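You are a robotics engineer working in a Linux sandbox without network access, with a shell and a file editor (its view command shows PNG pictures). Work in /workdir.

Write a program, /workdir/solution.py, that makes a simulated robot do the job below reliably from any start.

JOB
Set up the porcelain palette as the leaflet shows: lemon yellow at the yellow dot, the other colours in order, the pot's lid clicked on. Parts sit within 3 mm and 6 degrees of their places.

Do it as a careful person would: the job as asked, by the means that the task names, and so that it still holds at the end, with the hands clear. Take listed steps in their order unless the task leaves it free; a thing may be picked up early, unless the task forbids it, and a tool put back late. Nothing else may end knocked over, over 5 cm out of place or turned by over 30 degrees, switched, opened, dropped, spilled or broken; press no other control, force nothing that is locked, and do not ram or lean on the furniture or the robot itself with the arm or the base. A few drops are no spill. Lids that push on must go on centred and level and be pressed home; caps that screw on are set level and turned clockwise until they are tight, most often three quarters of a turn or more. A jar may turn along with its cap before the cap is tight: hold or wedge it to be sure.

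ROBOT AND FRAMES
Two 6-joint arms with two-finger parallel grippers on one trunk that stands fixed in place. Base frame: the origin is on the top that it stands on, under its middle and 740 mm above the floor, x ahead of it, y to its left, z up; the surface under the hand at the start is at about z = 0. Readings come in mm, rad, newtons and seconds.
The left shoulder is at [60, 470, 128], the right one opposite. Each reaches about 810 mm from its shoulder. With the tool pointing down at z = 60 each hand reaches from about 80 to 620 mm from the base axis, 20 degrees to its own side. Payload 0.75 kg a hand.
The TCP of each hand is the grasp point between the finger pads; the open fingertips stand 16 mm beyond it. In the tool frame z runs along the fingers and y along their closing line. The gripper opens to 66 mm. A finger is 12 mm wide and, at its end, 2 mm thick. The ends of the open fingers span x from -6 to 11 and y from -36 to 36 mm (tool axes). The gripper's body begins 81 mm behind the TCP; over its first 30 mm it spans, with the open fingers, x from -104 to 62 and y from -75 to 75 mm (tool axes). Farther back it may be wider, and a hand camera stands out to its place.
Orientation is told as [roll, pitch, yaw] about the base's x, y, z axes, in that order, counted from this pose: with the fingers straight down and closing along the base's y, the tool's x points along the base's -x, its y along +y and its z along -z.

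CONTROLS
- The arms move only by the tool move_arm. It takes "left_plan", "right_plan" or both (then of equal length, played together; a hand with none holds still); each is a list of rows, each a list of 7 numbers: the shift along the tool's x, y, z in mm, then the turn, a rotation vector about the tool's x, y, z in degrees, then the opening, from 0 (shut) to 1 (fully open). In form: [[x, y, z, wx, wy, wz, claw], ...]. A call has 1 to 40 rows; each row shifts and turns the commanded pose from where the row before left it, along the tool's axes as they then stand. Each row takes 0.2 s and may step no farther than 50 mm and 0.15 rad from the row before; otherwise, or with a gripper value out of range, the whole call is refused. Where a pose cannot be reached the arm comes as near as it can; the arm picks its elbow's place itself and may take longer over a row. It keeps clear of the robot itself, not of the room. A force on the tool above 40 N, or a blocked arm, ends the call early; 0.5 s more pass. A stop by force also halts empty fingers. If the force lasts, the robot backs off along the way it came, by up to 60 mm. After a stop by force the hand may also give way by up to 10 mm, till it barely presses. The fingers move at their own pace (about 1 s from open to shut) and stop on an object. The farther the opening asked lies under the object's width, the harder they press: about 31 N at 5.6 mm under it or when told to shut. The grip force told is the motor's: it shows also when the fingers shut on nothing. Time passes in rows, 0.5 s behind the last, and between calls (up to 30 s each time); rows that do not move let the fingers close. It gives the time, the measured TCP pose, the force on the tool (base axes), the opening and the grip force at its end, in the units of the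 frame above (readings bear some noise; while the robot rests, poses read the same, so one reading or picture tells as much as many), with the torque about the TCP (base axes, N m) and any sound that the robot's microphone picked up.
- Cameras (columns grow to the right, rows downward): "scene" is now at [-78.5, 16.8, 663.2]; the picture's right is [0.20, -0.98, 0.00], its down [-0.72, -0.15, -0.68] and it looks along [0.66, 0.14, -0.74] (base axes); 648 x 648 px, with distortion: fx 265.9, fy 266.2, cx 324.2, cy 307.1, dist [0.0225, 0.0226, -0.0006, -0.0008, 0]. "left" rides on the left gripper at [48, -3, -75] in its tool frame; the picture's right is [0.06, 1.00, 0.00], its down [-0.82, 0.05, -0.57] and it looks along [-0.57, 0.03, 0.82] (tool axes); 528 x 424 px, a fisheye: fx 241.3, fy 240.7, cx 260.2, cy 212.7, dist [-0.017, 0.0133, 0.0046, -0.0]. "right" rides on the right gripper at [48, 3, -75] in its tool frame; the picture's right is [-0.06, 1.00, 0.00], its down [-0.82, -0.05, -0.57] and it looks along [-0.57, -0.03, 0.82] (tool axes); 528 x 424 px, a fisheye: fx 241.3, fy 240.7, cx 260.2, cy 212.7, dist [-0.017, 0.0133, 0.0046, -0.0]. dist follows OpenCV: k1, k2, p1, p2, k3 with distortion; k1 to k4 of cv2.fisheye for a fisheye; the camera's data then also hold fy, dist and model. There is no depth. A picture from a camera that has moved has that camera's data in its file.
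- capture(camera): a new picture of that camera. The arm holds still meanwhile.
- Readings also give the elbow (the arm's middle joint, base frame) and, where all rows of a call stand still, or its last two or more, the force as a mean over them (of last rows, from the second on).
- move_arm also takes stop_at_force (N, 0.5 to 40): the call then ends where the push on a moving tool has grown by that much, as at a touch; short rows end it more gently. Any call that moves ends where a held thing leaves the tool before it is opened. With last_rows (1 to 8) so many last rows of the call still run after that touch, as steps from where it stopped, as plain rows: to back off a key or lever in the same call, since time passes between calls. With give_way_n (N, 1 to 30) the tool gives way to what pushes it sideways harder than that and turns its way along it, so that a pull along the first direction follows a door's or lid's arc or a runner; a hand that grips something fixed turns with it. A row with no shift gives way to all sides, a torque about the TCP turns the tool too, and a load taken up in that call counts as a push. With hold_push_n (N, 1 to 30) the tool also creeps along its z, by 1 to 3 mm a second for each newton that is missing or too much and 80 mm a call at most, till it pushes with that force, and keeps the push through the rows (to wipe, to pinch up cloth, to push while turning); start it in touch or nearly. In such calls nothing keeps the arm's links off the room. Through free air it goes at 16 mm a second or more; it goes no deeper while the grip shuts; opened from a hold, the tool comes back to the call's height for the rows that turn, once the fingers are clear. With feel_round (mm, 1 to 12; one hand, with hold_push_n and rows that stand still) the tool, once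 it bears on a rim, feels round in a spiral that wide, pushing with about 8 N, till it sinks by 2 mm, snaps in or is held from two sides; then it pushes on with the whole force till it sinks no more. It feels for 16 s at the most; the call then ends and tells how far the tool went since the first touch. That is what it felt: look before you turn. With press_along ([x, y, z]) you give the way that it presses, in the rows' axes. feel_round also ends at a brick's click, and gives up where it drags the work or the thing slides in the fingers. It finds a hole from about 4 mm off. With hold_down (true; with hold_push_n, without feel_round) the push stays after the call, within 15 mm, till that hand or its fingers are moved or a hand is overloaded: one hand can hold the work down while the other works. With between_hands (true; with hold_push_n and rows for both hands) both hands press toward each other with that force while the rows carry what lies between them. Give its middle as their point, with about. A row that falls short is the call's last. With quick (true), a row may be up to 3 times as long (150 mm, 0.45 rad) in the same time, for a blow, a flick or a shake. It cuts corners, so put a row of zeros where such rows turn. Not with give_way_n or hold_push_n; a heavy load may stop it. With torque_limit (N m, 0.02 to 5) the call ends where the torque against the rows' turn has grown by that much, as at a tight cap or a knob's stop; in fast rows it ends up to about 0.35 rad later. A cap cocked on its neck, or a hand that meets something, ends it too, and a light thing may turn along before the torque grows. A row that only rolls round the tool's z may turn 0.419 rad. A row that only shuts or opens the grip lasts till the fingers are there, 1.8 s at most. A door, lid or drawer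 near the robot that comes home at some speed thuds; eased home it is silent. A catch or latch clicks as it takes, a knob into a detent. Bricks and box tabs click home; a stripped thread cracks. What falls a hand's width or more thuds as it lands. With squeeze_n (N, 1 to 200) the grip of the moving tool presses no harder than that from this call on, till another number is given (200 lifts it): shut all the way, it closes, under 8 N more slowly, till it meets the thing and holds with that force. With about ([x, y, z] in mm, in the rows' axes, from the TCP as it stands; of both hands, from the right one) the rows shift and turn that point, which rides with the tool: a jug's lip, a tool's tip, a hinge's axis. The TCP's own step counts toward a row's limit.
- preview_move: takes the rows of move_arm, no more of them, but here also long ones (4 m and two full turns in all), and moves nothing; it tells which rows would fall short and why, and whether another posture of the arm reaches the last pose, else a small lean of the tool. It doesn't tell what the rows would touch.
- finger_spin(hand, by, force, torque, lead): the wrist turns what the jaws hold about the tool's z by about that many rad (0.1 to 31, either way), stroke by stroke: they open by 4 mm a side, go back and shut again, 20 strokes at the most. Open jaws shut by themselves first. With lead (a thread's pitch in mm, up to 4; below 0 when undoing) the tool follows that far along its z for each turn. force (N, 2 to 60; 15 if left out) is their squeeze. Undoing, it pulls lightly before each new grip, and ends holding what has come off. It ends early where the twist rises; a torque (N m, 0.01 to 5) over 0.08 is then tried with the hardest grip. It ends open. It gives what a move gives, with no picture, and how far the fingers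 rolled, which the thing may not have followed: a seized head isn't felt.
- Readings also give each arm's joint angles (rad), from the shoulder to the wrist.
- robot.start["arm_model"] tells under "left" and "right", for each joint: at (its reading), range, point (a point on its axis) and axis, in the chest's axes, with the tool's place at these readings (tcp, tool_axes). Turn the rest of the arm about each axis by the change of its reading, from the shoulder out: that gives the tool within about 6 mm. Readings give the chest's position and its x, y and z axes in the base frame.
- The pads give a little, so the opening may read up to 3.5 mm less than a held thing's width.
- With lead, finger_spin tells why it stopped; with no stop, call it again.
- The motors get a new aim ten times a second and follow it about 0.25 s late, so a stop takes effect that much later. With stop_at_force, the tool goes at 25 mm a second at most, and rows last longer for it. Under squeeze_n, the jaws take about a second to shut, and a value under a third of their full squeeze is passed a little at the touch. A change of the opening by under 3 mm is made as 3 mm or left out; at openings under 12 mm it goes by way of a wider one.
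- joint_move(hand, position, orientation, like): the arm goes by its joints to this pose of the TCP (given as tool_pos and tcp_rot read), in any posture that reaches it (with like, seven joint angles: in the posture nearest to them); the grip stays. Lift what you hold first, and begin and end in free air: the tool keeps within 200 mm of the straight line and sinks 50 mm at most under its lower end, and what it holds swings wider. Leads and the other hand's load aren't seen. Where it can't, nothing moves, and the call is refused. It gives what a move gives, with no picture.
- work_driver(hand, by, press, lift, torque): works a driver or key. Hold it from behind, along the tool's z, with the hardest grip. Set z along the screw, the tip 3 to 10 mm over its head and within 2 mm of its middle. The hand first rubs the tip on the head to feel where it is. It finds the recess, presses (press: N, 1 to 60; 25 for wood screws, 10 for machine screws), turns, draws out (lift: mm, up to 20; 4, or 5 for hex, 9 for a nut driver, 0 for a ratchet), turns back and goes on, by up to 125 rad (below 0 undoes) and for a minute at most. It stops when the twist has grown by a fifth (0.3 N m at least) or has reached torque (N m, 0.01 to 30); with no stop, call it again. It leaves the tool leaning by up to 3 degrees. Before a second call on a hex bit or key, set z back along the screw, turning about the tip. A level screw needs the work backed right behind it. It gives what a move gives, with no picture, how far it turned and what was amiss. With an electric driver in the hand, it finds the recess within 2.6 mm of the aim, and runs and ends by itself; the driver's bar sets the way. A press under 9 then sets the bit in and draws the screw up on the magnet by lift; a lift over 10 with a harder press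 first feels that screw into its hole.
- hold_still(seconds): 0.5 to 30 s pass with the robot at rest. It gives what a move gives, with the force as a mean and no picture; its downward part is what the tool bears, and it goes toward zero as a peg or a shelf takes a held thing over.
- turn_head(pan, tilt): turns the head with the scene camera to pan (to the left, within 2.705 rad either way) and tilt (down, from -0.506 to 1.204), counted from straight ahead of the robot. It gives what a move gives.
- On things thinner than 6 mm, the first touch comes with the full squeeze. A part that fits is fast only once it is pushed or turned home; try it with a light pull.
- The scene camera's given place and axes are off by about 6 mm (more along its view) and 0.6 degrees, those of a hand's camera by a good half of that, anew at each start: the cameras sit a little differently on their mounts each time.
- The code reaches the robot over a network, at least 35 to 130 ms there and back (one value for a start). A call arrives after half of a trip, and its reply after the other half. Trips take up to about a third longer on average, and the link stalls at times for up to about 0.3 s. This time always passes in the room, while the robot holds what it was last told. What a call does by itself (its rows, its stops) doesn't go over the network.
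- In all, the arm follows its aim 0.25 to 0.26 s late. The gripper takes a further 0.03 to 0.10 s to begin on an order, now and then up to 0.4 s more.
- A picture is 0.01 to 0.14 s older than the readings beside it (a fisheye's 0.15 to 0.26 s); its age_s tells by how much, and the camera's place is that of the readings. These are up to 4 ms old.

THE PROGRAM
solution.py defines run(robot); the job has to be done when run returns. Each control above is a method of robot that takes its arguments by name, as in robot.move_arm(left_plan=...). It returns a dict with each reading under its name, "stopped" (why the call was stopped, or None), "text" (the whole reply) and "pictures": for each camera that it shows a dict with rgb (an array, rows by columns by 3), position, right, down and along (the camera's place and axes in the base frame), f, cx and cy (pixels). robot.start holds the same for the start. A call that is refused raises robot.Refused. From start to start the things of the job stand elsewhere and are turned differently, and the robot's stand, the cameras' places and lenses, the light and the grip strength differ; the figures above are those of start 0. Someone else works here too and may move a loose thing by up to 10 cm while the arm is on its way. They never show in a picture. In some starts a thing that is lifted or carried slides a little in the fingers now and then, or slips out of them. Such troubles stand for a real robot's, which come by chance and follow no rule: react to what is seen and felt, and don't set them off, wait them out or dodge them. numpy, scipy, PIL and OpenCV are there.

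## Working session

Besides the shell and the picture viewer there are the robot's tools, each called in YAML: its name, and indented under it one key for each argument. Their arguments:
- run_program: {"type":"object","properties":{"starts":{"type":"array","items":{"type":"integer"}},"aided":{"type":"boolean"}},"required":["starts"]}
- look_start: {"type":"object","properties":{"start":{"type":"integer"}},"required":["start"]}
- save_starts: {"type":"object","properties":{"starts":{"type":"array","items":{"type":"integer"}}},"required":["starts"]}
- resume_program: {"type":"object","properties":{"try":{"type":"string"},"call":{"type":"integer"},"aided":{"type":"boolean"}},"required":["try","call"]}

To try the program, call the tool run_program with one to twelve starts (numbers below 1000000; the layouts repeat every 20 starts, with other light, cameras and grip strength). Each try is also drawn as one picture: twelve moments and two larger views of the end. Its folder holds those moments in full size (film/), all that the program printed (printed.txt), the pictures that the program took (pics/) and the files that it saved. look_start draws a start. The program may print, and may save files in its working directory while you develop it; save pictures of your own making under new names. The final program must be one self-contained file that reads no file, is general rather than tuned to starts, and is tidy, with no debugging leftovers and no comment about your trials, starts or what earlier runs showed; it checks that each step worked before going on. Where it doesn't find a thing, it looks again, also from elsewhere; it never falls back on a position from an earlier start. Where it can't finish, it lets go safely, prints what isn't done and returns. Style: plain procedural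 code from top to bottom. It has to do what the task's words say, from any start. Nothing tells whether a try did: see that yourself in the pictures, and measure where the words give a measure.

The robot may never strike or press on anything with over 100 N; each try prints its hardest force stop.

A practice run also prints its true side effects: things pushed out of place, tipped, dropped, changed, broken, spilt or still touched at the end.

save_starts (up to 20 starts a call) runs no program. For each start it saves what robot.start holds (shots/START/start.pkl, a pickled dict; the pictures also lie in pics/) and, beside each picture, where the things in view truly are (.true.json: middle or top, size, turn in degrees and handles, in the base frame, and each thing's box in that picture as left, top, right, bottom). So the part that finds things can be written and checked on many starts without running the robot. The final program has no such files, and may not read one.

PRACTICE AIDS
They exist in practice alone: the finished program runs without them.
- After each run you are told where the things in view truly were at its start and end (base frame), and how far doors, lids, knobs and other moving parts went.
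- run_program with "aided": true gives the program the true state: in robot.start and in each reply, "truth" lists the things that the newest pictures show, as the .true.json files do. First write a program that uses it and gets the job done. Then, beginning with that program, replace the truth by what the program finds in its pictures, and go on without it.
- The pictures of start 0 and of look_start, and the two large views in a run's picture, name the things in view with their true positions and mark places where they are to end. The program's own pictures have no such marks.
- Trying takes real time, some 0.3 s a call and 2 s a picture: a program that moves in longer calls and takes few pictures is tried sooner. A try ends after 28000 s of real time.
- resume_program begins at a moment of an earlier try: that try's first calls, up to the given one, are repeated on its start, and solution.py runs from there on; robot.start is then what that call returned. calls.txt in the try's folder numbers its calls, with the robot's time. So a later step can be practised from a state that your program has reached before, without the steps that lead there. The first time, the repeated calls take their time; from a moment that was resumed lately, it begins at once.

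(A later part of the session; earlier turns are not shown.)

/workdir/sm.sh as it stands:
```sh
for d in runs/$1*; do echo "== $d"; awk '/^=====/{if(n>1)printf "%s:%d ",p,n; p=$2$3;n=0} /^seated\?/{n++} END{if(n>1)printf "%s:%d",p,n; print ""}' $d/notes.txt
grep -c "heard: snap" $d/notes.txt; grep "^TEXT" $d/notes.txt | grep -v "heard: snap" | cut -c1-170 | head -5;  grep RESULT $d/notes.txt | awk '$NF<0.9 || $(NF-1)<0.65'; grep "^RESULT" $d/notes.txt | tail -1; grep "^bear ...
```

```bash
cd /workdir && ls runs/036_start50; grep -n "=====" runs/036_start50/notes.txt; awk '/===== orange/{f=1;print;next} /=====/{f=0} f' runs/036_start50/notes.txt | cut -c1-170 | grep -v "^settle" | head -170
```

```text
calls.txt
film
film.png
log.pkl
notes.txt
pics
printed.txt
solution.py
5:===== lemon yellow
48:===== ochre
135:===== orange
384:===== scarlet
454:===== rose
505:===== violet
561:===== ultramarine
632:===== turquoise
682:===== sap green
749:===== burnt sienna
805:===== slate grey
859:===== lamp black
912:===== cup 1
969:===== cup 2
1027:===== cup 3
1074:===== cup 4
1121:===== pot
1180:===== lid
===== orange
#view 29 call 119
survey [331.   94.6] -1.82 16 16 1.06
plan left 1.54 True (0, 10) [295.6 160.7] 28.18
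#view 30 call 123
found 3.76 {'orange': 1.01, 'sap green': 0.83, 'slate grey': 0.54}
colour [95.5 42.7 20.4] 0.00
colour [95.4 42.6 20.4] 0.00
first [251.9 495.2   5.8] [-0.5  1.7  2. ] [ 0.2 -2.1] -92.03 111 0.99
plan left 1.26 True (0, 10) [295.6 160.7] 28.18
#view 31 call 127
second [252.6 491.8   6.6] [-0.7 -4.4] -92.57 91 0.81 30.00
gripped 49.00 32.70
#view 32 call 131
held [ 0.9 -1.   4.   0.2  0.3  0.1] [13, 66] 0.78 49.00
#view 33 call 133
held [ 0.2  0.1 -0.3  0.1 -0.3  0. ] [49, 49] 0.58 49.00
palette [ 0.6 -0.7  2.1  2.3 -2.3 -5.3] 352 0.81
#view 34 call 136
held [ 0.1  0.  -0.2  0.1 -0.3  0. ] [50, 50] 0.59 49.00
palette [ 0.8 -0.7  0.8  0.  -0.1 -0.1] 320 0.79
off [-0.7  0.3 -0.1 -0.2  0.   0. ]
#view 35 call 140
held [ 1.7  0.9 -2.9  0.6  0.8  0.1] [53, 64] 0.62 49.00
palette [-1.1 -0.7  0.1 -0.2  0.  -0.2] 284 0.78
off [ 1.6  0.   0.9  0.1 -0.3  0.4]
#view 36 call 143
held [ 1.7  1.  -2.9  0.7  0.8  0.1] [54, 64] 0.64 49.00
palette [ 0.2  0.2  0.   0.1 -0.   0. ] 281 0.78
off [ 0.2 -0.5  0.3 -0.2 -0.1 -0. ]
bear 4 0 [-0.3 -1.8  3.8] [2.09, -2.85, 9.16]
height 8.02
bear 4 1.50 [-0.1 -2.   3.3] [-1.2, 0.23, 5.72]
height 7.52
bear 4 2.50 [-0.6 -2.4  2.3] [-1.32, 0.22, 5.28]
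height 6.52
bear 4 3.50 [ 2.8 -0.8  2.7] [3.73, -2.92, 6.36]
height 6.92
bear 7 0 [-0.6  0.2  1.3] [5.21, -6.18, 8.69]
height 6.72
bear 7 0 [-0.4  0.1  1.5] [0.54, -0.23, 8.07]
height 6.72
bear 4 2 [-0.5  0.   1.7] [4.14, -3.85, 8.1]
height 6.92
bear 7 0 [-0.1  0.   1.5] [-0.04, 0.01, 7.54]
height 6.92
#view 37 call 152
held [ 1.6  0.3 -0.8  1.3 -0.9  0.2] [19, 61] 0.74 49.20 SLID [ 1.6  0.3 -0.8  1.3 -0.9  0.2]
palette [-0.6  0.1  0.1 -0.1  0.  -0.1] 291 0.79
seated? [ 3.3 -0.9  6.   1.2 -0.9  0.4]
#view 38 call 157
held [ 0.4  0.3 -0.4  0.7 -1.1  0.1] [57, 61] 0.70 49.20
palette [-0.  -0.3 -0.2  0.1 -0.  -0. ] 294 0.78
off [ 0.   0.6  1.3 -0.1  0.1 -0.1]
bear 4 0 [-0.5 -0.7  1.5] [2.91, -4.13, 2.37]
height 5.68
bear 4 1.50 [-0.5 -0.5  1.4] [2.56, -2.7, 5.0]
height 5.58
bear 4 2.50 [1.2 0.4 1.3] [6.12, -6.61, 6.43]
height 5.48
bear 4 3.50 [-0.7 -0.6  0.7] [0.55, -0.65, 3.82]
height 4.88
bear 7 0 [-0.1  0.   1.4] [4.73, -4.76, 9.98]
height 4.78
bear 7 0 [0.  0.  1.5] [0.56, -0.62, 8.75]
height 4.78
bear 4 2 [-0.1  0.   1.6] [0.45, 0.0, 4.74]
height 4.88
bear 7 0 [0.  0.  1.4] [1.85, -1.95, 7.29]
height 4.78
#view 39 call 166
held [ 0.5  0.4 -0.5  0.4 -0.8 -0. ] [64, 63] 0.78 49.00
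palette [-0.1 -0.1 -0.3 -0.1 -0.  -0. ] 288 0.78
seated? [-0.7 -0.2  5.1 -0.1  0.1  0.4]
#view 40 call 169
held [ 0.5  0.4 -0.5  0.6 -0.8  0. ] [61, 61] 0.74 49.00
palette [-0.2  0.3 -0.1  0.1  0.   0.1] 289 0.78
off [-0.1 -0.3 -1.5  0.1  0.1  0. ]
bear 4 0 [-0.4 -0.9  1.4] [3.64, -4.41, 4.69]
height 5.56
bear 4 1.50 [ 0.3 -0.5  1.5] [-0.34, 0.82, 2.49]
height 5.66
bear 4 2.50 [ 0.4 -0.3  1.4] [3.38, -3.24, 3.21]
height 5.56
bear 4 3.50 [1.2 0.2 1.7] [3.24, -2.97, 1.28]
height 5.86
bear 7 0 [-0.1 -0.1  1.5] [-2.84, 2.35, 4.96]
height 5.86
bear 7 0 [-0.1 -0.1  1.5] [-0.74, 0.38, 5.24]
height 5.86
bear 4 2 [1.2 0.8 1.4] [0.27, -0.28, 0.77]
height 5.76
bear 7 0 [-0.1  0.   1.5] [2.73, -3.14, 7.57]
height 5.76
#view 41 call 178
held [ 0.5  0.4 -0.2  0.9 -1.1  0.1] [59, 63] 0.72 49.00
palette [-0.1 -0.   0.1 -0.  -0.  -0. ] 299 0.81
seated? [ 3.8 -0.2  5.6 -0.4 -0.2  0.4]
#view 42 call 181
held [ 0.5  0.4 -0.1  0.8 -1.1  0.1] [54, 61] 0.66 49.00
palette [ 0.5 -0.5  0.4  0.1 -0.  -0. ] 293 0.78
off [-0.3  0.  -0.8 -0.1  0.   0.3]
bear 4 0 [-0.9 -0.5  0.7] [0.16, -0.88, 4.35]
height 4.89
bear 4 1.50 [2.2 1.2 1.3] [6.2, -6.08, 4.11]
height 5.19
bear 4 2.50 [1.9 1.1 1. ] [4.04, -3.02, 3.31]
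height 5.19
bear 4 3.50 [2.2 1.2 1. ] [7.6, -5.8, 6.41]
height 5.19
bear 7 0 [-0.1  0.1  1.4] [0.78, -1.88, 5.1]
height 5.09
bear 7 0 [0.  0.  1.5] [3.09, -3.38, 3.62]
height 5.09
bear 4 2 [0.8 0.4 1.6] [5.17, -4.94, 6.59]
height 5.19
bear 7 0 [-0.1  0.   1.5] [-0.96, 0.7, 5.38]
height 5.19
#view 43 call 190
held [ 0.5  0.5 -0.1  1.1 -0.9  0.1] [54, 62] 0.66 49.00
palette [-0.6  0.5 -0.4 -0.1 -0.   0. ] 298 0.80
seated? [ 2.8 -0.3  5.4 -0.3 -0.1  0.2]
#view 44 call 194
held [ 0.6  0.5 -0.1  1.  -1.1  0.1] [54, 61] 0.66 49.00
palette [0.4 0.1 0.2 0.1 0.  0. ] 300 0.80
off [-0.  -0.5  0.1 -0.4  0.   0. ]
bear 4 0 [-0.8 -1.8  1. ] [-0.65, -1.5, -0.45]
height 5.22
bear 4 1.50 [-0.7 -1.6  1. ] [-0.4, -0.95, -1.69]
height 5.22
bear 4 2.50 [ 1.2 -0.7  1.1] [-0.77, -0.14, -1.51]
height 5.32
bear 4 3.50 [ 1.2 -0.6  1.1] [3.52, -3.35, 2.52]
height 5.32
bear 7 0 [0.  0.  1.4] [-1.09, -0.46, 2.77]
height 5.22
bear 7 0 [0.  0.1 1.5] [3.19, -3.57, 5.4]
height 5.22
bear 4 2 [0.5 0.4 1.6] [6.4, -7.68, 1.34]
height 5.32
bear 7 0 [-0.2  0.   1.4] [6.26, -6.68, 10.12]
height 5.22
#view 45 call 203
held [ 0.6  0.5 -0.1  1.  -1.1  0.1] [54, 62] 0.66 49.00
palette [-0.8  0.2 -0.1 -0.1  0.  -0. ] 291 0.80
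seated? [ 2.2 -0.3  5.3 -0.2 -0.1  0.2]
#view 46 call 209
held [ 0.5  0.4 -0.   0.9 -1.1  0. ] [53, 65] 0.65 49.00
palette [ 0.2  0.1 -0.   0.  -0.   0.1] 298 0.79
off [-0.8  0.1 -0.7  0.3  0.1  0. ]
bear 4 0 [-1.5 -0.5  0.8] [4.55, -4.95, 7.86]
height 4.97
bear 4 1.50 [-1.2 -0.2  1. ] [-0.24, -0.2, 6.47]
height 4.97
bear 4 2.50 [2.1 0.2 1.5] [6.23, -5.83, 4.89]
height 5.47
bear 4 3.50 [2.3 0.6 1. ] [5.77, -5.45, 5.29]
height 5.17
bear 7 0 [-0.1  0.   1.5] [2.37, -3.05, 6.89]
height 5.17
bear 7 0 [-0.8  0.5  1.5] [-4.58, 3.91, 4.38]
height 5.17
bear 4 2 [1.3 0.4 1.6] [4.69, -4.42, 4.37]
height 5.27
bear 7 0 [-0.5  0.   1.4] [-4.25, 4.33, 4.99]
height 5.17
#view 47 call 218
held [ 0.6  0.5  0.3  1.1 -1.2  0.2] [44, 62] 0.76 49.00 SLID [ 0.6  0.5  0.3  1.1 -1.2  0.2]
palette [-0.4  0.  -0.2 -0.   0.  -0. ] 302 0.81
seated? [ 3.7 -0.2  5.5  0.9 -1.2 -0.2]
```

```bash
cd /workdir && ls runs | tail -12; cat runs/035_start50/printed.txt; grep -n -i "stop\|force" runs/035_start50/calls.txt | head; head -5 runs/035_start50/calls.txt | cut -c1-250
```

```text
033_start46
034_start41
034_start44
034_start45
035_start47
035_start48
035_start49
035_start50
035_start51
035_start52
035_start53
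036_start50
sap green: stopped in row 11 (left hand): the force on the tool passed its limit at 40 N (the readings are from after the stop); the commanded pose is now the measured one
sap green: stopped in row 3 (left hand): the force on the tool passed its limit at 44 N (the readings are from after the stop); the commanded pose is now the measured one
cup 4: has slid too far in the fingers
The palette is set up.
1 2.0 s move_arm
2 3.0 s joint_move
3 4.1 s move_arm
4 4.2 s capture
5 6.8 s move_arm
```

```bash
cd /workdir && for n in 028 029 030 031 032 034 036; do sh sm.sh $n 2>/dev/null | grep -A1 "^==" | grep -v "^--" | paste - - ; done; cat devlog.py
```

```text
== runs/028_start15	
== runs/028_start16	
== runs/028_start17	
== runs/028_start18	sapgreen:3 cup4:2 
== runs/029_start16	violet:2 cup4:2 
== runs/029_start18	
== runs/029_start19	turquoise:2 cup2:3 
== runs/030_start16	
== runs/030_start17	orange:15 slategrey:6 cup4:2 
== runs/031_start15	cup1:2 
== runs/031_start17	pot:2 
== runs/031_start21	cup1:2 pot:2 
== runs/031_start24	
== runs/032_start22	
== runs/032_start23	turquoise:2 
== runs/032_start25	
== runs/032_start26	rose:7 turquoise:2 
== runs/034_start41	
== runs/034_start44	lemonyellow:2 
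== runs/034_start45	pot:2 
== runs/036_start50	orange:7 


import pickle as _pickle, time as _time
_LOG=[];_TXT=[];_CALLS=[0]
np.set_printoptions(precision=1,suppress=True,linewidth=200)
def note(*a):
    _TXT.append(' '.join(f'{x:.2f}' if isinstance(x,float) else str(x) for x in a)); _LOG.append(('note',a))
_print=print
def print(*a):
    _print(*a); note('PRINT',*a)
_make_view=make_view
def make_view(p):
    v=_make_view(p); v['id']=len([l for l in _LOG if l[0]=='view']); _LOG.append(('view',{k:x for k,x in p.items() if k!='rgb'})); _TXT.append(f"#view {v['id']} call {_CALLS[0]}"); return v
_hand_view=hand_view
def hand_view(arm):
    v=_hand_view(arm); _LOG.append(('hand',v['id'],arm['name'],arm['read'],arm['mount'],arm['width'])); return v
_locate_part=locate_part
def locate_part(view,kind,guess,*a,**k):
    r=_locate_part(view,kind,guess,*a,**k); _LOG.append(('part',view['id'],kind,guess,r)); return r
_locate_palette=locate_palette
def locate_palette(view,placed,guess,*a,**k):
    r=_locate_palette(view,placed,guess,*a,**k); _LOG.append(('palette',view['id'],[p['name'] for p in placed],guess,r)); return r
class _Robot:
    def __init__(s,r): s.r=r; s.start=r.start; s.Refused=r.Refused
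    def __getattr__(s,n):
        def f(**k):
            _CALLS[0]+=1; r=getattr(s.r,n)(**k)
            if n!='capture' and n!='preview_move':
                extra=[l for l in r['text'].split('\n') if not l.startswith(('time_s','left_','right_','chest','head pan','left joints allow','right joints allow','stops so far'))]
                if extra or r['stopped']: note('TEXT',_CALLS[0],n,r['stopped'],extra)
            return r
        return f
_run=run
def run(robot):
    try: _run(_Robot(robot))
    finally:
        open('notes.txt','w').write('\n'.join(_TXT)+'\n'); _pickle.dump(_LOG,open('log.pkl','wb'))
```

```bash
cd /workdir && awk '/===== rose/{f=1;print;next} /=====/{f=0} f' runs/032_start26/notes.txt | cut -c1-170 | grep  "^off\|^seated\|^plan\|^PRINT\|RESULT\|^height\|^held" | awk '/^height/{printf "%s ",$2;next}{print}' | head -80; echo; awk '/===== slate/{f=1;print;next} /=====/{f=0} f' runs/030_start17/notes.txt | cut -c1-170 | grep  "^off\|^seated\|^plan\|^PRINT\|RESULT\|^height" | awk '/^height/{printf "%s ",$2;next}{print}' | head -40;  awk '/===== orange/{f=1;print;next} /=====/{f=0} f' runs/036_start50/notes.txt | cut -c1-170 | grep  "^off\|^seated\|^plan\|^PRINT\|RESULT\|^height\|^held" | awk '/^height/{printf "%s ",$2;next}{print}' | tail -16; sed -n 1,60p p2_models.py
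```

```text
plan left 1.01 True (0, 10) [367.3 138.5] -25.66
plan left 0.01 True (0, 10) [367.3 138.5] -25.66
held [-2.2 -0.2 -1.  -0.2  0.1  0.3] [10, 72] 0.85 49.30
PRINT rose: dropped on purpose
plan left 4.51 False (270, 0) [110. 120.] 30.00
plan left 3.51 False (270, 0) [110. 120.] 30.00
held [-0.1  1.8 -2.1  0.2  0.7 -0.1] [14, 48, 66, 68] 0.70 36.70 SLID [ 0.   4.  -0.1 -0.6  0.5  0.4]
plan left 1.01 True (0, 10) [367.3 138.5] -25.67
plan left 0.01 True (0, 10) [367.3 138.5] -25.67
held [-0.1 -1.   4.1  0.1 -1.1  0.3] [37, 56] 0.67 49.30
held [-0.3 -0.3  0.3 -0.1  0.5  0.1] [52, 54] 0.63 49.30
held [-0.3 -0.3  0.2 -0.2  0.5 -0. ] [54, 53] 0.65 49.30
off [-0.6 -0.8 -1.4  0.2  0.4  0.1]
held [ 1.8  0.8 -3.1  0.1  2.5  0.3] [58, 76] 0.70 49.30
off [-0.2 -1.6  0.6 -0.1 -0.1 -0.2]
held [-0.3 -0.3  0.3 -0.3  0.6 -0. ] [55, 56] 0.66 49.30
off [ 0.8  0.2  0.7 -0.1 -0.3 -0.1]
8.36 8.26 8.46 8.26 8.06 8.06 7.96 7.96 held [ 1.9  1.1 -2.1  1.4  0.8  0.3] [29, 72] 0.89 49.30 SLID [ 1.9  1.1 -2.1  1.4  0.8  0.3]
seated? [2.1 0.6 5.8 1.1 0.8 0.2]
held [ 0.4  0.1 -0.5  0.9 -0.4  0.4] [69, 72] 0.85 49.30
off [-0.4  0.1 -0.8 -0.1  0.1 -0. ]
3.97 3.77 3.67 4.37 4.37 4.27 4.37 4.27 held [ 0.1  0.   0.5  1.5 -0.8  0.4] [49, 73] 0.90 49.30 SLID [ 0.1  0.   0.5  1.5 -0.8  0.4]
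seated? [ 1.2  0.2  4.9  1.4 -1.1  0.2]
held [ 0.   0.  -0.1  0.4  0.1  0.1] [74, 75] 0.91 49.30
off [-0.4  0.4 -0.9  0.1 -0.   0.1]
5.50 5.30 5.30 5.90 5.60 5.60 5.80 5.60 held [-0.2  0.1  1.   0.4 -0.5 -0.1] [53, 70] 0.65 49.30
seated? [ 4.6  0.   5.2  0.1 -0.3  0.1]
held [-0.2  0.1  0.9  0.6 -0.5 -0.1] [57, 74] 0.70 49.30
off [-0.1  0.4  1.1  0.1 -0.1 -0. ]
4.80 5.20 4.90 4.90 4.40 4.40 4.60 4.50 held [-0.1  0.2  0.8  0.6 -0.3 -0. ] [60, 68] 0.74 49.30
seated? [-0.7 -0.1  4.8  0.  -0.1 -0.1]
held [-0.3  0.2  1.1  0.2 -0.2 -0.2] [62, 67] 0.77 49.30
off [-0.2  0.1  0.3  0.   0.  -0. ]
4.65 4.65 4.65 4.95 4.55 4.55 4.65 4.45 held [ 0.   0.2  0.8  0.9 -0.4 -0.2] [46, 73] 0.91 49.30 SLID [ 0.   0.2  0.8  0.9 -0.4 -0.2]
seated? [ 0.9  0.   5.4  0.8 -0.7 -0.2]
held [-0.1  0.1  0.1  0.3  0.2  0.1] [73, 72] 0.91 49.30
off [-0.3  0.7 -1.1  0.   0.   0.2]
5.45 5.75 5.75 5.55 5.45 5.35 5.65 5.55 held [-0.1  0.3  0.6  0.2 -0.4 -0.1] [71, 69] 0.89 49.30
seated? [ 2.6 -0.7  5.5 -0.  -0.2  0.1]
PRINT rose: does not go in
plan left 1.01 True (0, 10) [367.3 138.6] -25.67
plan left 0.01 True (0, 10) [367.3 138.6] -25.67
held [ 0.  -1.4  4.2 -0.3 -0.8 -0.1] [27, 56] 0.68 49.30
held [-0.3 -0.3  0.4 -0.2  0.4  0.2] [52, 55] 0.63 49.30
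held [-0.3 -0.2  0.4 -0.1  0.3  0.2] [57, 58] 0.70 49.30
off [-1.9 -1.4 -0.3  0.   0.3 -0.1]
held [-0.2 -0.2  0.3 -0.   0.3  0.2] [58, 59] 0.71 49.30
off [ 0.1  0.4 -0.2 -0.1 -0.1 -0.2]
held [ 1.8  1.2 -3.   0.2  2.1  0.3] [59, 73] 0.72 49.30
off [-1.3 -1.6  0.7  0.   0.1  0.1]
held [ 1.8  1.1 -3.   0.2  2.1  0.5] [60, 75] 0.73 49.30
off [-1.2 -0.4  0.1 -0.  -0.   0.2]
held [ 1.9  1.1 -3.1  0.4  2.1  0.5] [61, 76] 0.74 49.30
off [-1.   0.2  0.2  0.   0.   0.1]
4.50 4.20 4.30 4.00 3.70 3.70 3.60 3.50 held [ 1.9  1.3 -3.2  0.4  2.4  0.4] [51, 72] 0.87 49.30 SLID [ 1.9  1.3 -3.2  0.4  2.4  0.4]
seated? [0.  0.5 0.5 0.4 2.4 0.2]
RESULT rose [0.2 0.7 0.1 0.3 1.8 0. ] 99 0.88 0.90

plan left 4.01 False (0, 0) [170.  40.] -90.00
plan left 3.01 False (0, 0) [170.  40.] -90.00
plan right 1.01 True (180, -10) [ 267.2 -210.2] 154.62
plan right 0.01 True (180, -10) [ 267.2 -210.2] 154.62
off [-1.7  1.  -1.5  0.4  0.1 -0.3]
off [ 1.5 -1.   4.8  3.1  3.9 -0.3]
PRINT slate grey: has slid too far in the fingers
plan right 1.01 True (180, -10) [ 267.2 -210.7] 154.71
plan right 0.01 True (180, -10) [ 267.2 -210.7] 154.71
PRINT slate grey: not clearly seen
plan right 1.53 True (180, 0) [ 267.1 -210.7] 154.72
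plan right 0.44 True (180, 0) [ 267.1 -210.7] 154.72
off [-1.5 -0.6 -0.5  0.3 -0.  -0.3]
off [-1.6 -0.2  0.6 -0.2  0.  -0.2]
off [ 0.4 -0.5 -0.4  0.1  0.   0.1]
6.87 6.47 5.97 5.77 5.57 5.67 5.67 5.57 seated? [-1.4 -0.7  6.5  0.9  1.5  0.1]
off [ 0.2 -0.2  1.  -0.1 -0.   0. ]
6.69 6.49 6.49 6.29 6.19 6.09 6.39 6.19 seated? [-1.4 -0.7  6.2 -0.1 -0.  -0.2]
off [ 0.5 -0.6 -0.8  0.1 -0.2 -0.3]
5.88 5.48 5.48 5.28 5.18 4.78 4.78 4.68 seated? [ 1.7 -0.8  4.8 -0.2 -0.  -0.2]
off [ 0.9 -0.3  0.2 -0.   0.1  0.4]
6.04 6.14 5.94 5.84 5.34 5.34 5.44 5.54 seated? [-1.9 -1.4  6.2  0.9  1.8 -0.3]
off [-0.1 -1.   0.1 -0.1 -0.1 -0.1]
off [ 0.3 -0.7  0.4 -0.3 -0.1 -0.4]
5.68 5.58 5.28 5.18 5.08 4.98 4.88 4.68 seated? [ 1.5 -0.3  4.8 -0.1 -0.3 -0.5]
off [-0.8  0.3  0.5  0.1  0.  -0. ]
4.64 4.34 3.64 2.74 2.74 2.74 2.64 2.64 seated? [ 0.8 -0.1  1.2 -0.7 -1.2  0.3]
RESULT slate grey [ 0.9  0.2  0.6  0.8 -1.2  0.5] 105 0.94 0.98
PRINT orange: does not go in
plan left 1.51 True (180, -10) [294.7 161.6] 28.26
plan left 0.48 True (180, -10) [294.7 161.6] 28.26
held [ 2.  -0.2  0.1 -0.4  0.5 -0.3] [15, 74] 0.89 49.00
held [-0.2  0.2 -0.2  0.2 -0.4 -0.4] [52, 53] 0.63 49.00
held [ 0.   0.2  0.   0.3 -0.5 -0.5] [52, 52] 0.63 49.00
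off [-0.1  2.3 -1.7  0.3  0.  -0.1]
held [ 0.1  0.2  0.1  0.4 -0.5 -0.5] [53, 52] 0.64 49.00
off [-1.2 -0.3 -1.7  0.2  0.  -0.3]
held [ 0.2  0.1  0.2  0.1 -0.6 -0.4] [56, 58] 0.67 49.00
off [ 1.7  0.   0.9 -0.   0.1  0.1]
held [ 0.2  0.2  0.2  0.1 -0.6 -0.4] [59, 61] 0.71 49.00
off [ 0.2  1.  -0.   0.1  0.  -0.2]
3.57 1.27 0.07 held [ 0.1  0.2  0.2  0.2 -0.2 -0.4] [65, 68] 0.78 49.00
seated? [-0.5  0.5  0.1 -0.   0.1  0.1]
RESULT orange [-0.   0.5  0.3  1.2 -1.2 -0.4] 101 0.90 0.97
# ---------------------------------------------------------------- shapes

FLOOR, RIB_TOP, TRAY = 8.0, 13.2, 4.0
POCKET_RADIUS, CORNER, HALF_PLATE = 75.0, 100.9, 127.7
SLOPE = np.tan(np.radians(15))
HEIGHT = dict(well=20.0, cup=20.0, pot=42.2, lid=11.5)
RADIUS = dict(well=35.0, cup=21.8, pot=25.0, lid=28.0)
PORCELAIN = (0.78, 0.77, 0.78)
PAINTS = {"lemon yellow": (1.06, 1.0, 0.22), "ochre": (0.85, 0.64, 0.23), "orange": (1.02, 0.5, 0.16),
          "scarlet": (0.87, 0.14, 0.17), "rose": (1.02, 0.59, 0.77), "violet": (0.56, 0.27, 0.8),
          "ultramarine": (0.2, 0.32, 0.87), "turquoise": (0.18, 0.84, 0.91), "sap green": (0.29, 0.61, 0.21),
          "burnt sienna": (0.57, 0.29, 0.21), "slate grey": (0.62, 0.66, 0.74), "lamp black": (0.19, 0.18, 0.2)}


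def list_parts():
    """The parts in the leaflet's order, each with its seat in the palette's frame; the dot lies toward -x."""
    parts = [dict(name=name, kind="well", colour=colour,
                  seat=flat(*POCKET_RADIUS * unit(180 - 30 * k), FLOOR, 90 - 30 * k))
             for k, (name, colour) in enumerate(PAINTS.items())]
    parts += [dict(name=f"cup {k + 1}", kind="cup", colour=PORCELAIN,
                   seat=flat(*CORNER * 2 ** 0.5 * unit(45 + 90 * k), FLOOR, 0)) for k in range(4)]
    parts.append(dict(name="pot", kind="pot", colour=(0.27, 0.43, 0.6), seat=shift(z=FLOOR)))
    parts.append(dict(name="lid", kind="lid", colour=(0.42, 0.65, 0.87), seat=shift(z=FLOOR + 35.7)))
    return [dict(part, pose=None, known=False, placed=False, tries=0, misses=[], failed=[], balked=[])
            for part in parts]


def well_corners(inset=0.0):
    """Outline of a paint well, anticlockwise; its wide end lies toward +y."""
    end = 25.0 - inset
    middle = 18.1 - inset / np.cos(np.radians(15))
    narrow, wide = middle - end * SLOPE, middle + end * SLOPE
    return np.array([(narrow, -end), (wide, end), (-wide, end), (-narrow, -end)])


def outline(kind, z):
    corners = well_corners() if kind == "well" else RADIUS[kind] * unit(np.arange(0, 360, 22.5)).T
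    return np.c_[corners, np.full(len(corners), z)]


def outside(kind, points):
    """How far points, in a part's frame, lie outside its outline as seen from above."""
    x, y = points[..., 0], points[..., 1]
    if kind == "well":
        return np.maximum(abs(y) - 25.0, (abs(x) - 18.1 - y * SLOPE) * np.cos(np.radians(15)))
    return np.hypot(x, y) - RADIUS[kind]


def loop_edge(corners, z, outward, spacing, trim):
    """Edge samples round an anticlockwise polygon."""
    sides = []
    for start, end in zip(corners, np.roll(corners, -1, 0)):
        start, end = (start, end)[::outward]
        sides.append(line_edge([*start, z], [*end, z], int((norm(end - start) - 2 * trim) / spacing) + 1, trim))
    return np.vstack(sides)


def rib_outline():
    """Both sides of all the palette's blue ribs, at their top."""
    edges = []
```

```bash
cd /workdir && ls runs/035_start50/pics | grep png | tr '\n' ' ' | cut -c1-3500; echo; awk '{d=$2-p; p=$2; printf "%s:%s:%.1f ", $1, substr($4,1,4), d}' runs/035_start50/calls.txt | fold -w 3000 | sed -n 2,4p; cat t75.py t76.py | head -60
```

```text
000_left.png 000_right.png 000_scene.png 004_right.png 009_left.png 017_scene.png 022_left.png 027_left.png 032_left.png 035_left.png 037_left.png 040_left.png 047_left.png 051_left.png 056_left.png 061_left.png 066_scene.png 071_right.png 075_right.png 080_right.png 095_scene.png 1001_left.png 1006_left.png 100_left.png 1011_left.png 1016_left.png 1021_left.png 1025_left.png 1030_scene.png 1034_right.png 1038_right.png 1042_right.png 1044_right.png 1046_right.png 104_left.png 1051_right.png 1055_right.png 1059_right.png 1064_left.png 112_left.png 114_left.png 117_left.png 119_left.png 125_left.png 129_left.png 134_left.png 138_left.png 142_scene.png 146_left.png 150_left.png 156_left.png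 159_left.png 161_left.png 167_left.png 171_left.png 176_left.png 180_left.png 185_scene.png 189_right.png 193_right.png 198_right.png 211_scene.png 215_left.png 219_left.png 224_left.png 226_left.png 228_left.png 234_left.png 237_left.png 241_left.png 245_scene.png 249_left.png 253_left.png 259_left.png 261_left.png 263_left.png 266_left.png 272_left.png 276_left.png 280_left.png 285_scene.png 289_left.png 294_left.png 300_left.png 302_left.png 304_left.png 306_left.png 309_left.png 313_left.png 319_left.png 323_left.png 328_scene.png 332_right.png 336_right.png 341_right.png 354_scene.png 358_left.png 362_left.png 366_left.png 368_left.png 370_left.png 376_left.png 381_left.png 384_left.png 388_left.png 392_left.png 396_scene.png 400_left.png 404_left.png 408_left.png 410_left.png 413_left.png 419_left.png 424_left.png 427_left.png 431_left.png 436_scene.png 440_left.png 444_left.png 448_left.png 450_left.png 452_left.png 458_left.png 463_left.png 468_left.png 478_left.png 484_left.png 490_left.png 495_left.png 505_left.png 511_left.png 516_left.png 521_left.png 531_left.png 537_left.png 542_left.png 548_left.png 562_scene.png 566_left.png 571_left.png 575_left.png 577_left.png 579_left.png 584_left.png 590_left.png 595_left.png 598_left.png 602_left.png 606_scene.png 610_right.png 615_right.png 619_right.png 621_right.png 623_right.png 628_right.png 631_right.png 635_right.png 640_scene.png 644_left.png 648_left.png 653_left.png 655_left.png 660_left.png 665_left.png 667_left.png 672_left.png 676_left.png 680_scene.png 684_right.png 688_right.png 692_right.png 694_right.png 696_right.png 701_right.png 704_right.png 708_right.png 712_scene.png 716_left.png 720_left.png 725_left.png 727_left.png 730_left.png 732_left.png 736_left.png 739_left.png 742_left.png 746_left.png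 751_scene.png 755_left.png 759_left.png 763_left.png 766_left.png 768_left.png 770_left.png 772_left.png 777_left.png 781_left.png 785_left.png 790_scene.png 794_right.png 798_right.png 802_right.png 804_right.png 806_right.png 811_right.png 814_right.png 818_right.png 822_scene.png 826_right.png 831_right.png 835_right.png 837_right.png 840_right.png 845_right.png 850_right.png 855_right.png 862_right.png 867_right.png 872_right.png 877_right.png 884_right.png 897_scene.png 901_right.png 905_right.png 910_right.png 912_right.png 914_right.png 919_right.png 924_right.png 931_right.png 934_right.png 938_right.png 948_right.png 953_right.png 962_right.png 965_right.png 975_right.png 979_right.png 983_scene.png 987_left.png 991_left.png 996_left.png 999_left.png 

40:capt:0.1 241:move:1.8 242:move:1.8 243:move:2.1 244:capt:0.1 245:move:1.5 246:move:2.4 247:join:1.0 248:capt:0.2 249:prev:3.2 250:prev:0.1 251:move:5.7 252:capt:0.2 253:prev:0.7 254:prev:0.1 255:move:3.7 256:move:3.0 257:capt:0.1 258:move:4.2 259:move:3.1 260:move:2.2 261:move:1.7 262:capt:0.1 263:move:6.0 264:capt:0.1 265:move:3.9 266:capt:0.1 267:move:3.7 268:capt:0.1 269:move:3.9 270:move:3.1 271:capt:0.1 272:move:3.7 273:move:3.1 274:capt:0.1 275:move:3.3 276:move:2.9 277:move:2.8 278:move:6.1 279:move:2.9 280:capt:0.1 281:move:2.0 282:move:1.8 283:move:2.1 284:capt:0.1 285:move:1.5 286:move:2.9 287:join:0.9 288:capt:0.2 289:prev:2.8 290:prev:0.2 291:move:4.1 292:capt:0.1 293:prev:1.1 294:prev:0.2 295:move:3.6 296:capt:0.1 297:move:4.1 298:move:3.1 299:move:2.2 300:move:1.7 301:capt:0.1 302:move:5.7 303:move:1.4 304:move:2.9 305:move:2.9 306:move:2.8 307:move:1.7 308:move:1.9 309:move:2.0 310:move:1.3 311:move:3.4 312:join:1.0 313:capt:0.2 314:prev:3.2 315:prev:0.2 316:move:5.1 317:capt:0.1 318:prev:0.6 319:prev:0.1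 320:move:3.7 321:capt:0.1 322:move:4.1 323:move:2.3 324:move:1.6 325:capt:0.2 326:move:5.7 327:capt:0.1 328:move:3.9 329:capt:0.1 330:move:3.7 331:move:3.0 332:move:3.1 333:move:3.0 334:capt:0.2 335:move:3.5 336:move:3.1 337:move:3.0 338:move:3.0 339:capt:0.2 340:move:3.4 341:move:3.1 342:capt:0.1 343:move:3.0 344:move:2.9 345:capt:0.1 346:move:1.9 347:move:1.8 348:move:2.0 349:capt:0.2 350:move:1.5 351:move:3.4 352:join:1.0 353:capt:0.2 354:prev:3.2 355:prev:0.2 356:move:4.1 357:capt:0.1 358:prev:1.3 359:prev:0.1 360:move:3.7 361:capt:0.1 362:move:4.2 363:move:2.2 364:move:1.7 365:capt:0.1 366:move:7.5 367:capt:0.2 368:move:4.1 369:move:3.0 370:capt:0.2 371:move:3.6 372:move:3.1 373:move:3.0 374:move:3.1 375:capt:0.1 376:move:3.4 377:move:3.1 378:move:3.1 379:move:3.0 380:capt:0.2 381:move:3.0 382:move:2.9 383:capt:0.1 384:move:1.8 385:move:1.8 386:move:2.1 387:capt:0.2 388:move:1.5 389:move:3.0 390:join:1.0 391:capt:0.2 392:prev:3.4 393:prev:0.1 394:move:3.9 395:capt:0.1 396:prev:1.0 397:prev:0.2 398:move:3.6 399:capt:0.2 400:move:4.2 401:move:2.3 402:move:1.6 403:capt:0.2 404:move:6.5 405:capt:0.1 406:move:3.9 407:capt:0.1 408:move:3.7 409:move:3.1 410:move:3.1 411:move:3.1 412:capt:0.1 413:move:3.4 414:move:3.1 415:move:3.0 416:move:3.1 417:capt:0.1 418:move:3.5 419:move:3.0 420:move:3.1 421:move:3.0 422:capt:0.2 423:move:3.0 424:move:6.1 425:move:6.1 426:move:6.1 427:move:2.8 428:move:2.9 429:move:6.0 430:move:2.9 431:capt:0.1 432:move:1.3 433:move:3.2 434:move:3.1 435:move:3.1 436:move:3.0 437:capt:0.2 438:move:3.9 439:move:3.1 440:move:3.0 441:move:3.1 442:capt:0.1 443:move:3.4 444:move:3.1 445:move:3.0 446:move:3.1 447:capt:0.1 448:move:3.1 449:move:6.0 450:move:6.1 451:move:6.1 452:move:2.9 453:move:2.8 454:move:6.1 455:move:2.8 456:capt:0.2 457:move:1.0 458:move:3.3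 459:move:3.1 460:move:3.0 461:move:3.1 462:capt:0.1 463:move:3.5 464:move:3.0 465:move:3.1 466:move:3.0 467:capt:0.2 468:move:3.4 469:move:3.1 470:move:3.
1 471:move:3.1 472:capt:0.1 473:move:3.0 474:move:6.1 475:move:6.1 476:move:6.1 477:move:2.8 478:move:2.9 479:move:6.0 480:move:2.9 481:capt:0.1 482:move:1.0 483:move:3.3 484:move:3.0 485:move:3.1 486:move:3.1 487:capt:0.1 488:move:3.4 489:move:3.2 490:move:3.0 491:move:3.1 492:capt:0.1 493:move:3.4 494:move:3.1 495:move:3.0 496:move:3.1 497:capt:0.1 498:move:3.0 499:move:2.9 500:move:1.2 501:move:6.5 502:move:1.1 503:move:2.8 504:move:1.2 505:move:1.2 506:move:1.7 507:move:2.0 508:move:2.1 509:move:3.3 510:join:0.9 511:capt:0.2 512:prev:2.7 513:prev:0.2 514:move:3.9 515:capt:0.1 516:prev:0.5 517:prev:0.2 518:move:3.7 519:move:3.0 520:capt:0.2 521:move:4.1 522:move:2.2 523:move:1.7 524:capt:0.1 525:move:6.8 526:capt:0.1 527:move:4.0 528:capt:0.1 529:move:3.6 530:move:3.1 531:move:3.0 532:move:3.1 533:capt:0.1 534:move:3.5 535:move:3.0 536:move:3.1 537:move:3.0 538:capt:0.2 539:move:3.4 540:move:3.0 541:move:3.1 542:move:3.1 543:capt:0.1 544:move:3.0 545:move:2.9 546:capt:0.1 547:move:1.8 548:move:1.9 549:move:2.0 550:capt:0.2 551:move:1.5 552:move:3.1 553:join:1.0 554:capt:0.1 555:prev:3.0 556:prev:0.1 557:move:3.9 558:capt:0.1 559:prev:0.6 560:prev:0.1 561:move:3.7 562:move:3.0 563:capt:0.2 564:move:4.0 565:move:2.2 566:move:1.7 567:capt:0.1 568:move:6.0 569:capt:0.1 570:move:4.0 571:capt:0.2 572:move:3.6 573:move:3.1 574:move:3.0 575:move:3.1 576:capt:0.1 577:move:3.0 578:move:2.9 579:capt:0.1 580:move:1.9 581:move:2.0 582:move:2.1 583:capt:0.1 584:move:1.6 585:move:5.8 586:join:1.1 587:capt:0.1 588:prev:3.0 589:prev:0.2 590:move:4.0 591:capt:0.3 592:prev:1.1 593:prev:0.1 594:move:3.7 595:capt:0.1 596:move:4.1 597:move:3.0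 598:move:2.3 599:move:1.6 600:capt:0.2 601:move:7.1 602:capt:0.1 603:move:4.3 604:move:3.1 605:move:3.0 606:move:3.1 607:capt:0.1 608:move:3.7 609:move:3.0 610:move:3.1 611:move:3.0 612:capt:0.2 613:move:3.5 614:capt:0.1 615:move:3.1 616:move:6.1 617:move:2.9 618:capt:0.1 619:move:1.8 620:move:1.9 621:move:2.0 622:capt:0.2 623:move:1.5 624:move:3.0 625:join:1.1 626:capt:0.1 627:prev:3.1 628:prev:0.1 629:move:4.1 630:capt:0.1 631:prev:0.8 632:prev:0.1 633:move:3.7 634:capt:0.1 635:move:4.2 636:move:2.0 637:move:1.7 638:capt:0.1 639:move:7.5 640:capt:0.2 641:move:3.8 642:capt:0.2 643:move:3.6 644:move:3.1 645:move:3.0 646:move:3.1 647:capt:0.1 648:move:3.1 649:move:2.8 650:capt:0.2 651:move:1.8 652:move:1.9 653:move:2.0 654:capt:0.2 655:move:1.5 656:move:3.6 657:join:1.0 658:capt:0.1 659:prev:2.2 660:prev:0.1 661:move:3.9 662:capt:0.1 663:prev:0.4 664:prev:0.1 665:move:3.7 666:capt:0.1 667:move:4.1 668:move:3.1 669:move:2.6 670:move:1.7 671:capt:0.1 672:move:5.9 673:capt:0.2 674:move:4.1 675:move:3.1 676:capt:0.1 677:move:3.5 678:capt:0.1 679:move:3.7 680:move:3.0 681:move:3.1 682:capt:0.1 683:move:3.8 684:move:3.0 685:capt:0.2 686:move:3.5 687:move:2.8 688:capt:0.2 689:move:2.3 690:move:1.8 691:move:2.1 692:capt:0.1 693:move:1.6 694:move:3.2 695:join:1.0 696:capt:0.2 697:prev:2.3 698:prev:0.2 699:move:3.8 700:capt:0.3 701:prev
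:0.5 702:prev:0.1 703:move:3.7 704:capt:0.1 705:move:4.2 706:move:2.7 707:move:1.6 708:capt:0.1 709:move:8.8 710:move:2.6 711:capt:0.1 712:move:4.0 713:capt:0.2 714:move:3.9 715:capt:0.2 716:move:4.2 717:capt:0.1 718:move:3.9 719:move:3.1 720:move:3.0 721:move:3.1 722:capt:0.1 723:move:3.5 724:move:6.1 725:move:2.8 726:capt:0.2 727:move:2.3 728:move:2.0 729:move:2.1 730:capt:0.1 731:move:2.1 732:move:5.8 733:join:0.9 734:capt:0.2 735:prev:2.8 736:prev:0.2 737:move:3.8 738:capt:0.2 739:prev:0.8 740:prev:0.1 741:move:3.7 742:capt:0.1 743:move:4.2 744:move:2.2 745:move:1.7 746:capt:0.3 747:move:6.1 748:capt:0.2 749:move:4.1 750:capt:0.2 751:move:3.7 752:move:3.0 753:move:3.1 754:move:3.0 755:capt:0.2 756:move:3.1 757:move:2.8 758:capt:0.2 759:move:1.8 760:move:2.0 761:move:2.1 762:capt:0.1 763:move:1.6 764:move:3.3 765:join:1.0 766:capt:0.2 767:prev:2.4 768:prev:0.2 769:move:4.0 770:capt:0.2 771:prev:0.5 772:prev:0.1 773:move:3.7 774:move:3.0 775:capt:0.2 776:move:3.9 777:move:2.3 778:move:1.6 779:capt:0.1 780:move:5.1 781:capt:0.2 782:move:4.2 783:move:3.1 784:capt:0.1 785:move:3.7 786:move:3.0 787:move:3.1 788:move:3.0 789:capt:0.2 790:move:3.4 791:move:3.1 792:move:3.0 793:move:3.1 794:capt:0.1 795:move:3.6 796:move:3.0 797:move:3.1 798:move:3.0 799:capt:0.2 800:move:3.1 801:move:6.0 802:move:2.9 803:move:2.8 804:move:6.1 805:capt:0.2 806:move:1.5 807:move:3.5 808:move:3.0 809:move:3.1 810:capt:0.1 811:move:3.5 812:move:3.1 813:move:3.0 814:move:3.1 815:capt:0.1 816:move:3.5 817:move:3.0 818:move:3.1 819:move:3.1 820:capt:0.1 821:move:3.1 822:move:6.1 823:move:6.0 824:move:2.9 825:move:2.8 826:move:6.1 827:capt:0.2 828:move:1.4 829:move:5.3 830:move:1.2 831:move:2.9 832:move:2.9 833:move:2.8 834:move:1.7 835:move:2.1 836:move:2.0 837:move:2.7 838:join:1.0 839:capt:0.2 840:prev:2.3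 841:prev:0.1 842:move:4.1 843:capt:0.1 844:prev:0.5 845:prev:0.1 846:move:3.8 847:capt:0.1 848:move:4.2 849:move:3.0 850:move:2.3 851:move:1.6 852:capt:0.2 853:move:4.5 854:capt:0.1 855:move:4.0 856:capt:0.1 857:move:3.7 858:move:3.0 859:move:3.1 860:move:3.0 861:capt:0.2 862:move:3.4 863:move:3.1 864:move:3.0 865:move:3.1 866:capt:0.1 867:move:3.1 868:move:6.1 869:move:2.9 870:move:2.8 871:move:6.1 872:move:2.8 873:capt:0.2 874:move:1.6 875:move:3.5 876:capt:0.1 877:move:3.5 878:move:3.0 879:move:3.1 880:capt:0.1 881:move:3.2 882:move:6.0 883:move:6.1 884:move:6.1 885:move:2.8 886:move:2.9 887:move:6.2 888:move:2.9 889:capt:0.1 890:move:1.3 891:move:3.3 892:move:3.0 893:move:3.1 894:capt:0.1 895:move:3.1 896:move:6.1 897:move:6.0 898:move:6.1 899:move:2.8 900:move:2.9 901:move:6.0 902:move:2.9 903:capt:0.1 904:move:1.3 905:move:3.2 906:capt:0.2 907:move:3.0 908:move:6.1 909:move:6.0 910:move:6.1 911:move:2.9 912:move:2.8 913:move:6.1 914:move:2.9 915:capt:0.1 916:move:2.1 917:move:2.0 918:move:2.1 919:capt:0.1 920:move:1.6 921:move:3.2 922:join:1.0 923:capt:0.1 924:prev:2.1 925:prev:0.2 926:move:3.8 927:capt:0.2 928:prev:0.3 929:prev:0.1 930:move:3.7 931:capt:0.1 932:m
from dev import *
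rows=[]
for d in sorted(glob.glob('runs/02[7-9]*')+glob.glob('runs/03[014]*')):
    L=pickle.load(open(d+'/log.pkl','rb'));last=None;seat=None;ids=[]
    for l in L:
        if l[0]=='hand': last=l;ids.append(l[1])
        if l[0]=='palette': pal=l[4][0]
        if l[0]!='note': continue
        a=l[1]
        if a[0]=='seated?': seat=a[1];eye=(last[3]@last[4])[:3,3];sid=last[1];rd=last[3]
        if a[0]=='RESULT' and seat is not None:
            P=[p for p in list_parts() if p['name']==a[1]][0];e=carry(inv(pal),eye)
            rows.append(dict(run=d[5:],name=a[1],kind=P['kind'],seat=seat,res=a[2],eye=e,s=P['seat'][:3,3],ids=ids[-5:],arm=last[2]))
pickle.dump(rows,open('res.pkl','wb'))
for k in ('well','cup','pot','lid'):
    r=[x for x in rows if x['kind']==k];print(k,len(r),'held z',np.percentile([x['seat'][2] for x in r],[0,5,25,50,75,95,100]),'res z',np.percentile([x['res'][2] for x in r],[0,5,25,50,75,95,100]))
for x in rows:
    if x['res'][2]<-1.3 and x['kind']!='lid' or x['seat'][2]<-1.5: print(x['run'],x['name'],x['arm'],x['seat'][:3],x['res'][:3],(x['eye']*np.sign(x['s'])).round(),x['ids'])
from t71 import *
d='runs/035_start48';part=list_parts()[2];ims=[]
for n in (180,236,240,257,261,265):
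    v=hv(d,n,66.);print(n,v['read'][:3,3],yaw_of(v['read']@DOWN),tilt_of(v['read']@DOWN),v['white'])
    x,y=v['read'][:2,3]
    f=find_parts(v,[part],(y+150,y-150,x-150,x+150),0,{},[])
    if not f: print('none');continue
    g=f['orange'];p,h,s=locate_level(v,'well',g);p2=refit_aslant(v,'well',(p,h,s))
    mid=carry(p,grid_of(8,-8,-6,6,16.7));seen=np.median(colours_at(v,mid)[0],axis=(0,1))/v['white']
    print('  ',g[:3,3],p[:3,3],tilt_of(p),h,s,p2[2],has_colour(v,part,p),is_likely(v,'well',p,[]),seen,{k:round(float(colour_miss(seen,c)),2) for k,c in PAINTS.items() if colour_miss(seen,c)<.4})
    print('   sight',sight(v,part,[part],{'orange':g},[])[0])
    ims.append(overlay(v,'well',p,part_edges('well',(inv(p)@v['pose'])[:3,3],False),label=str(n)))
mont(ims,'v/a.png',3)
```

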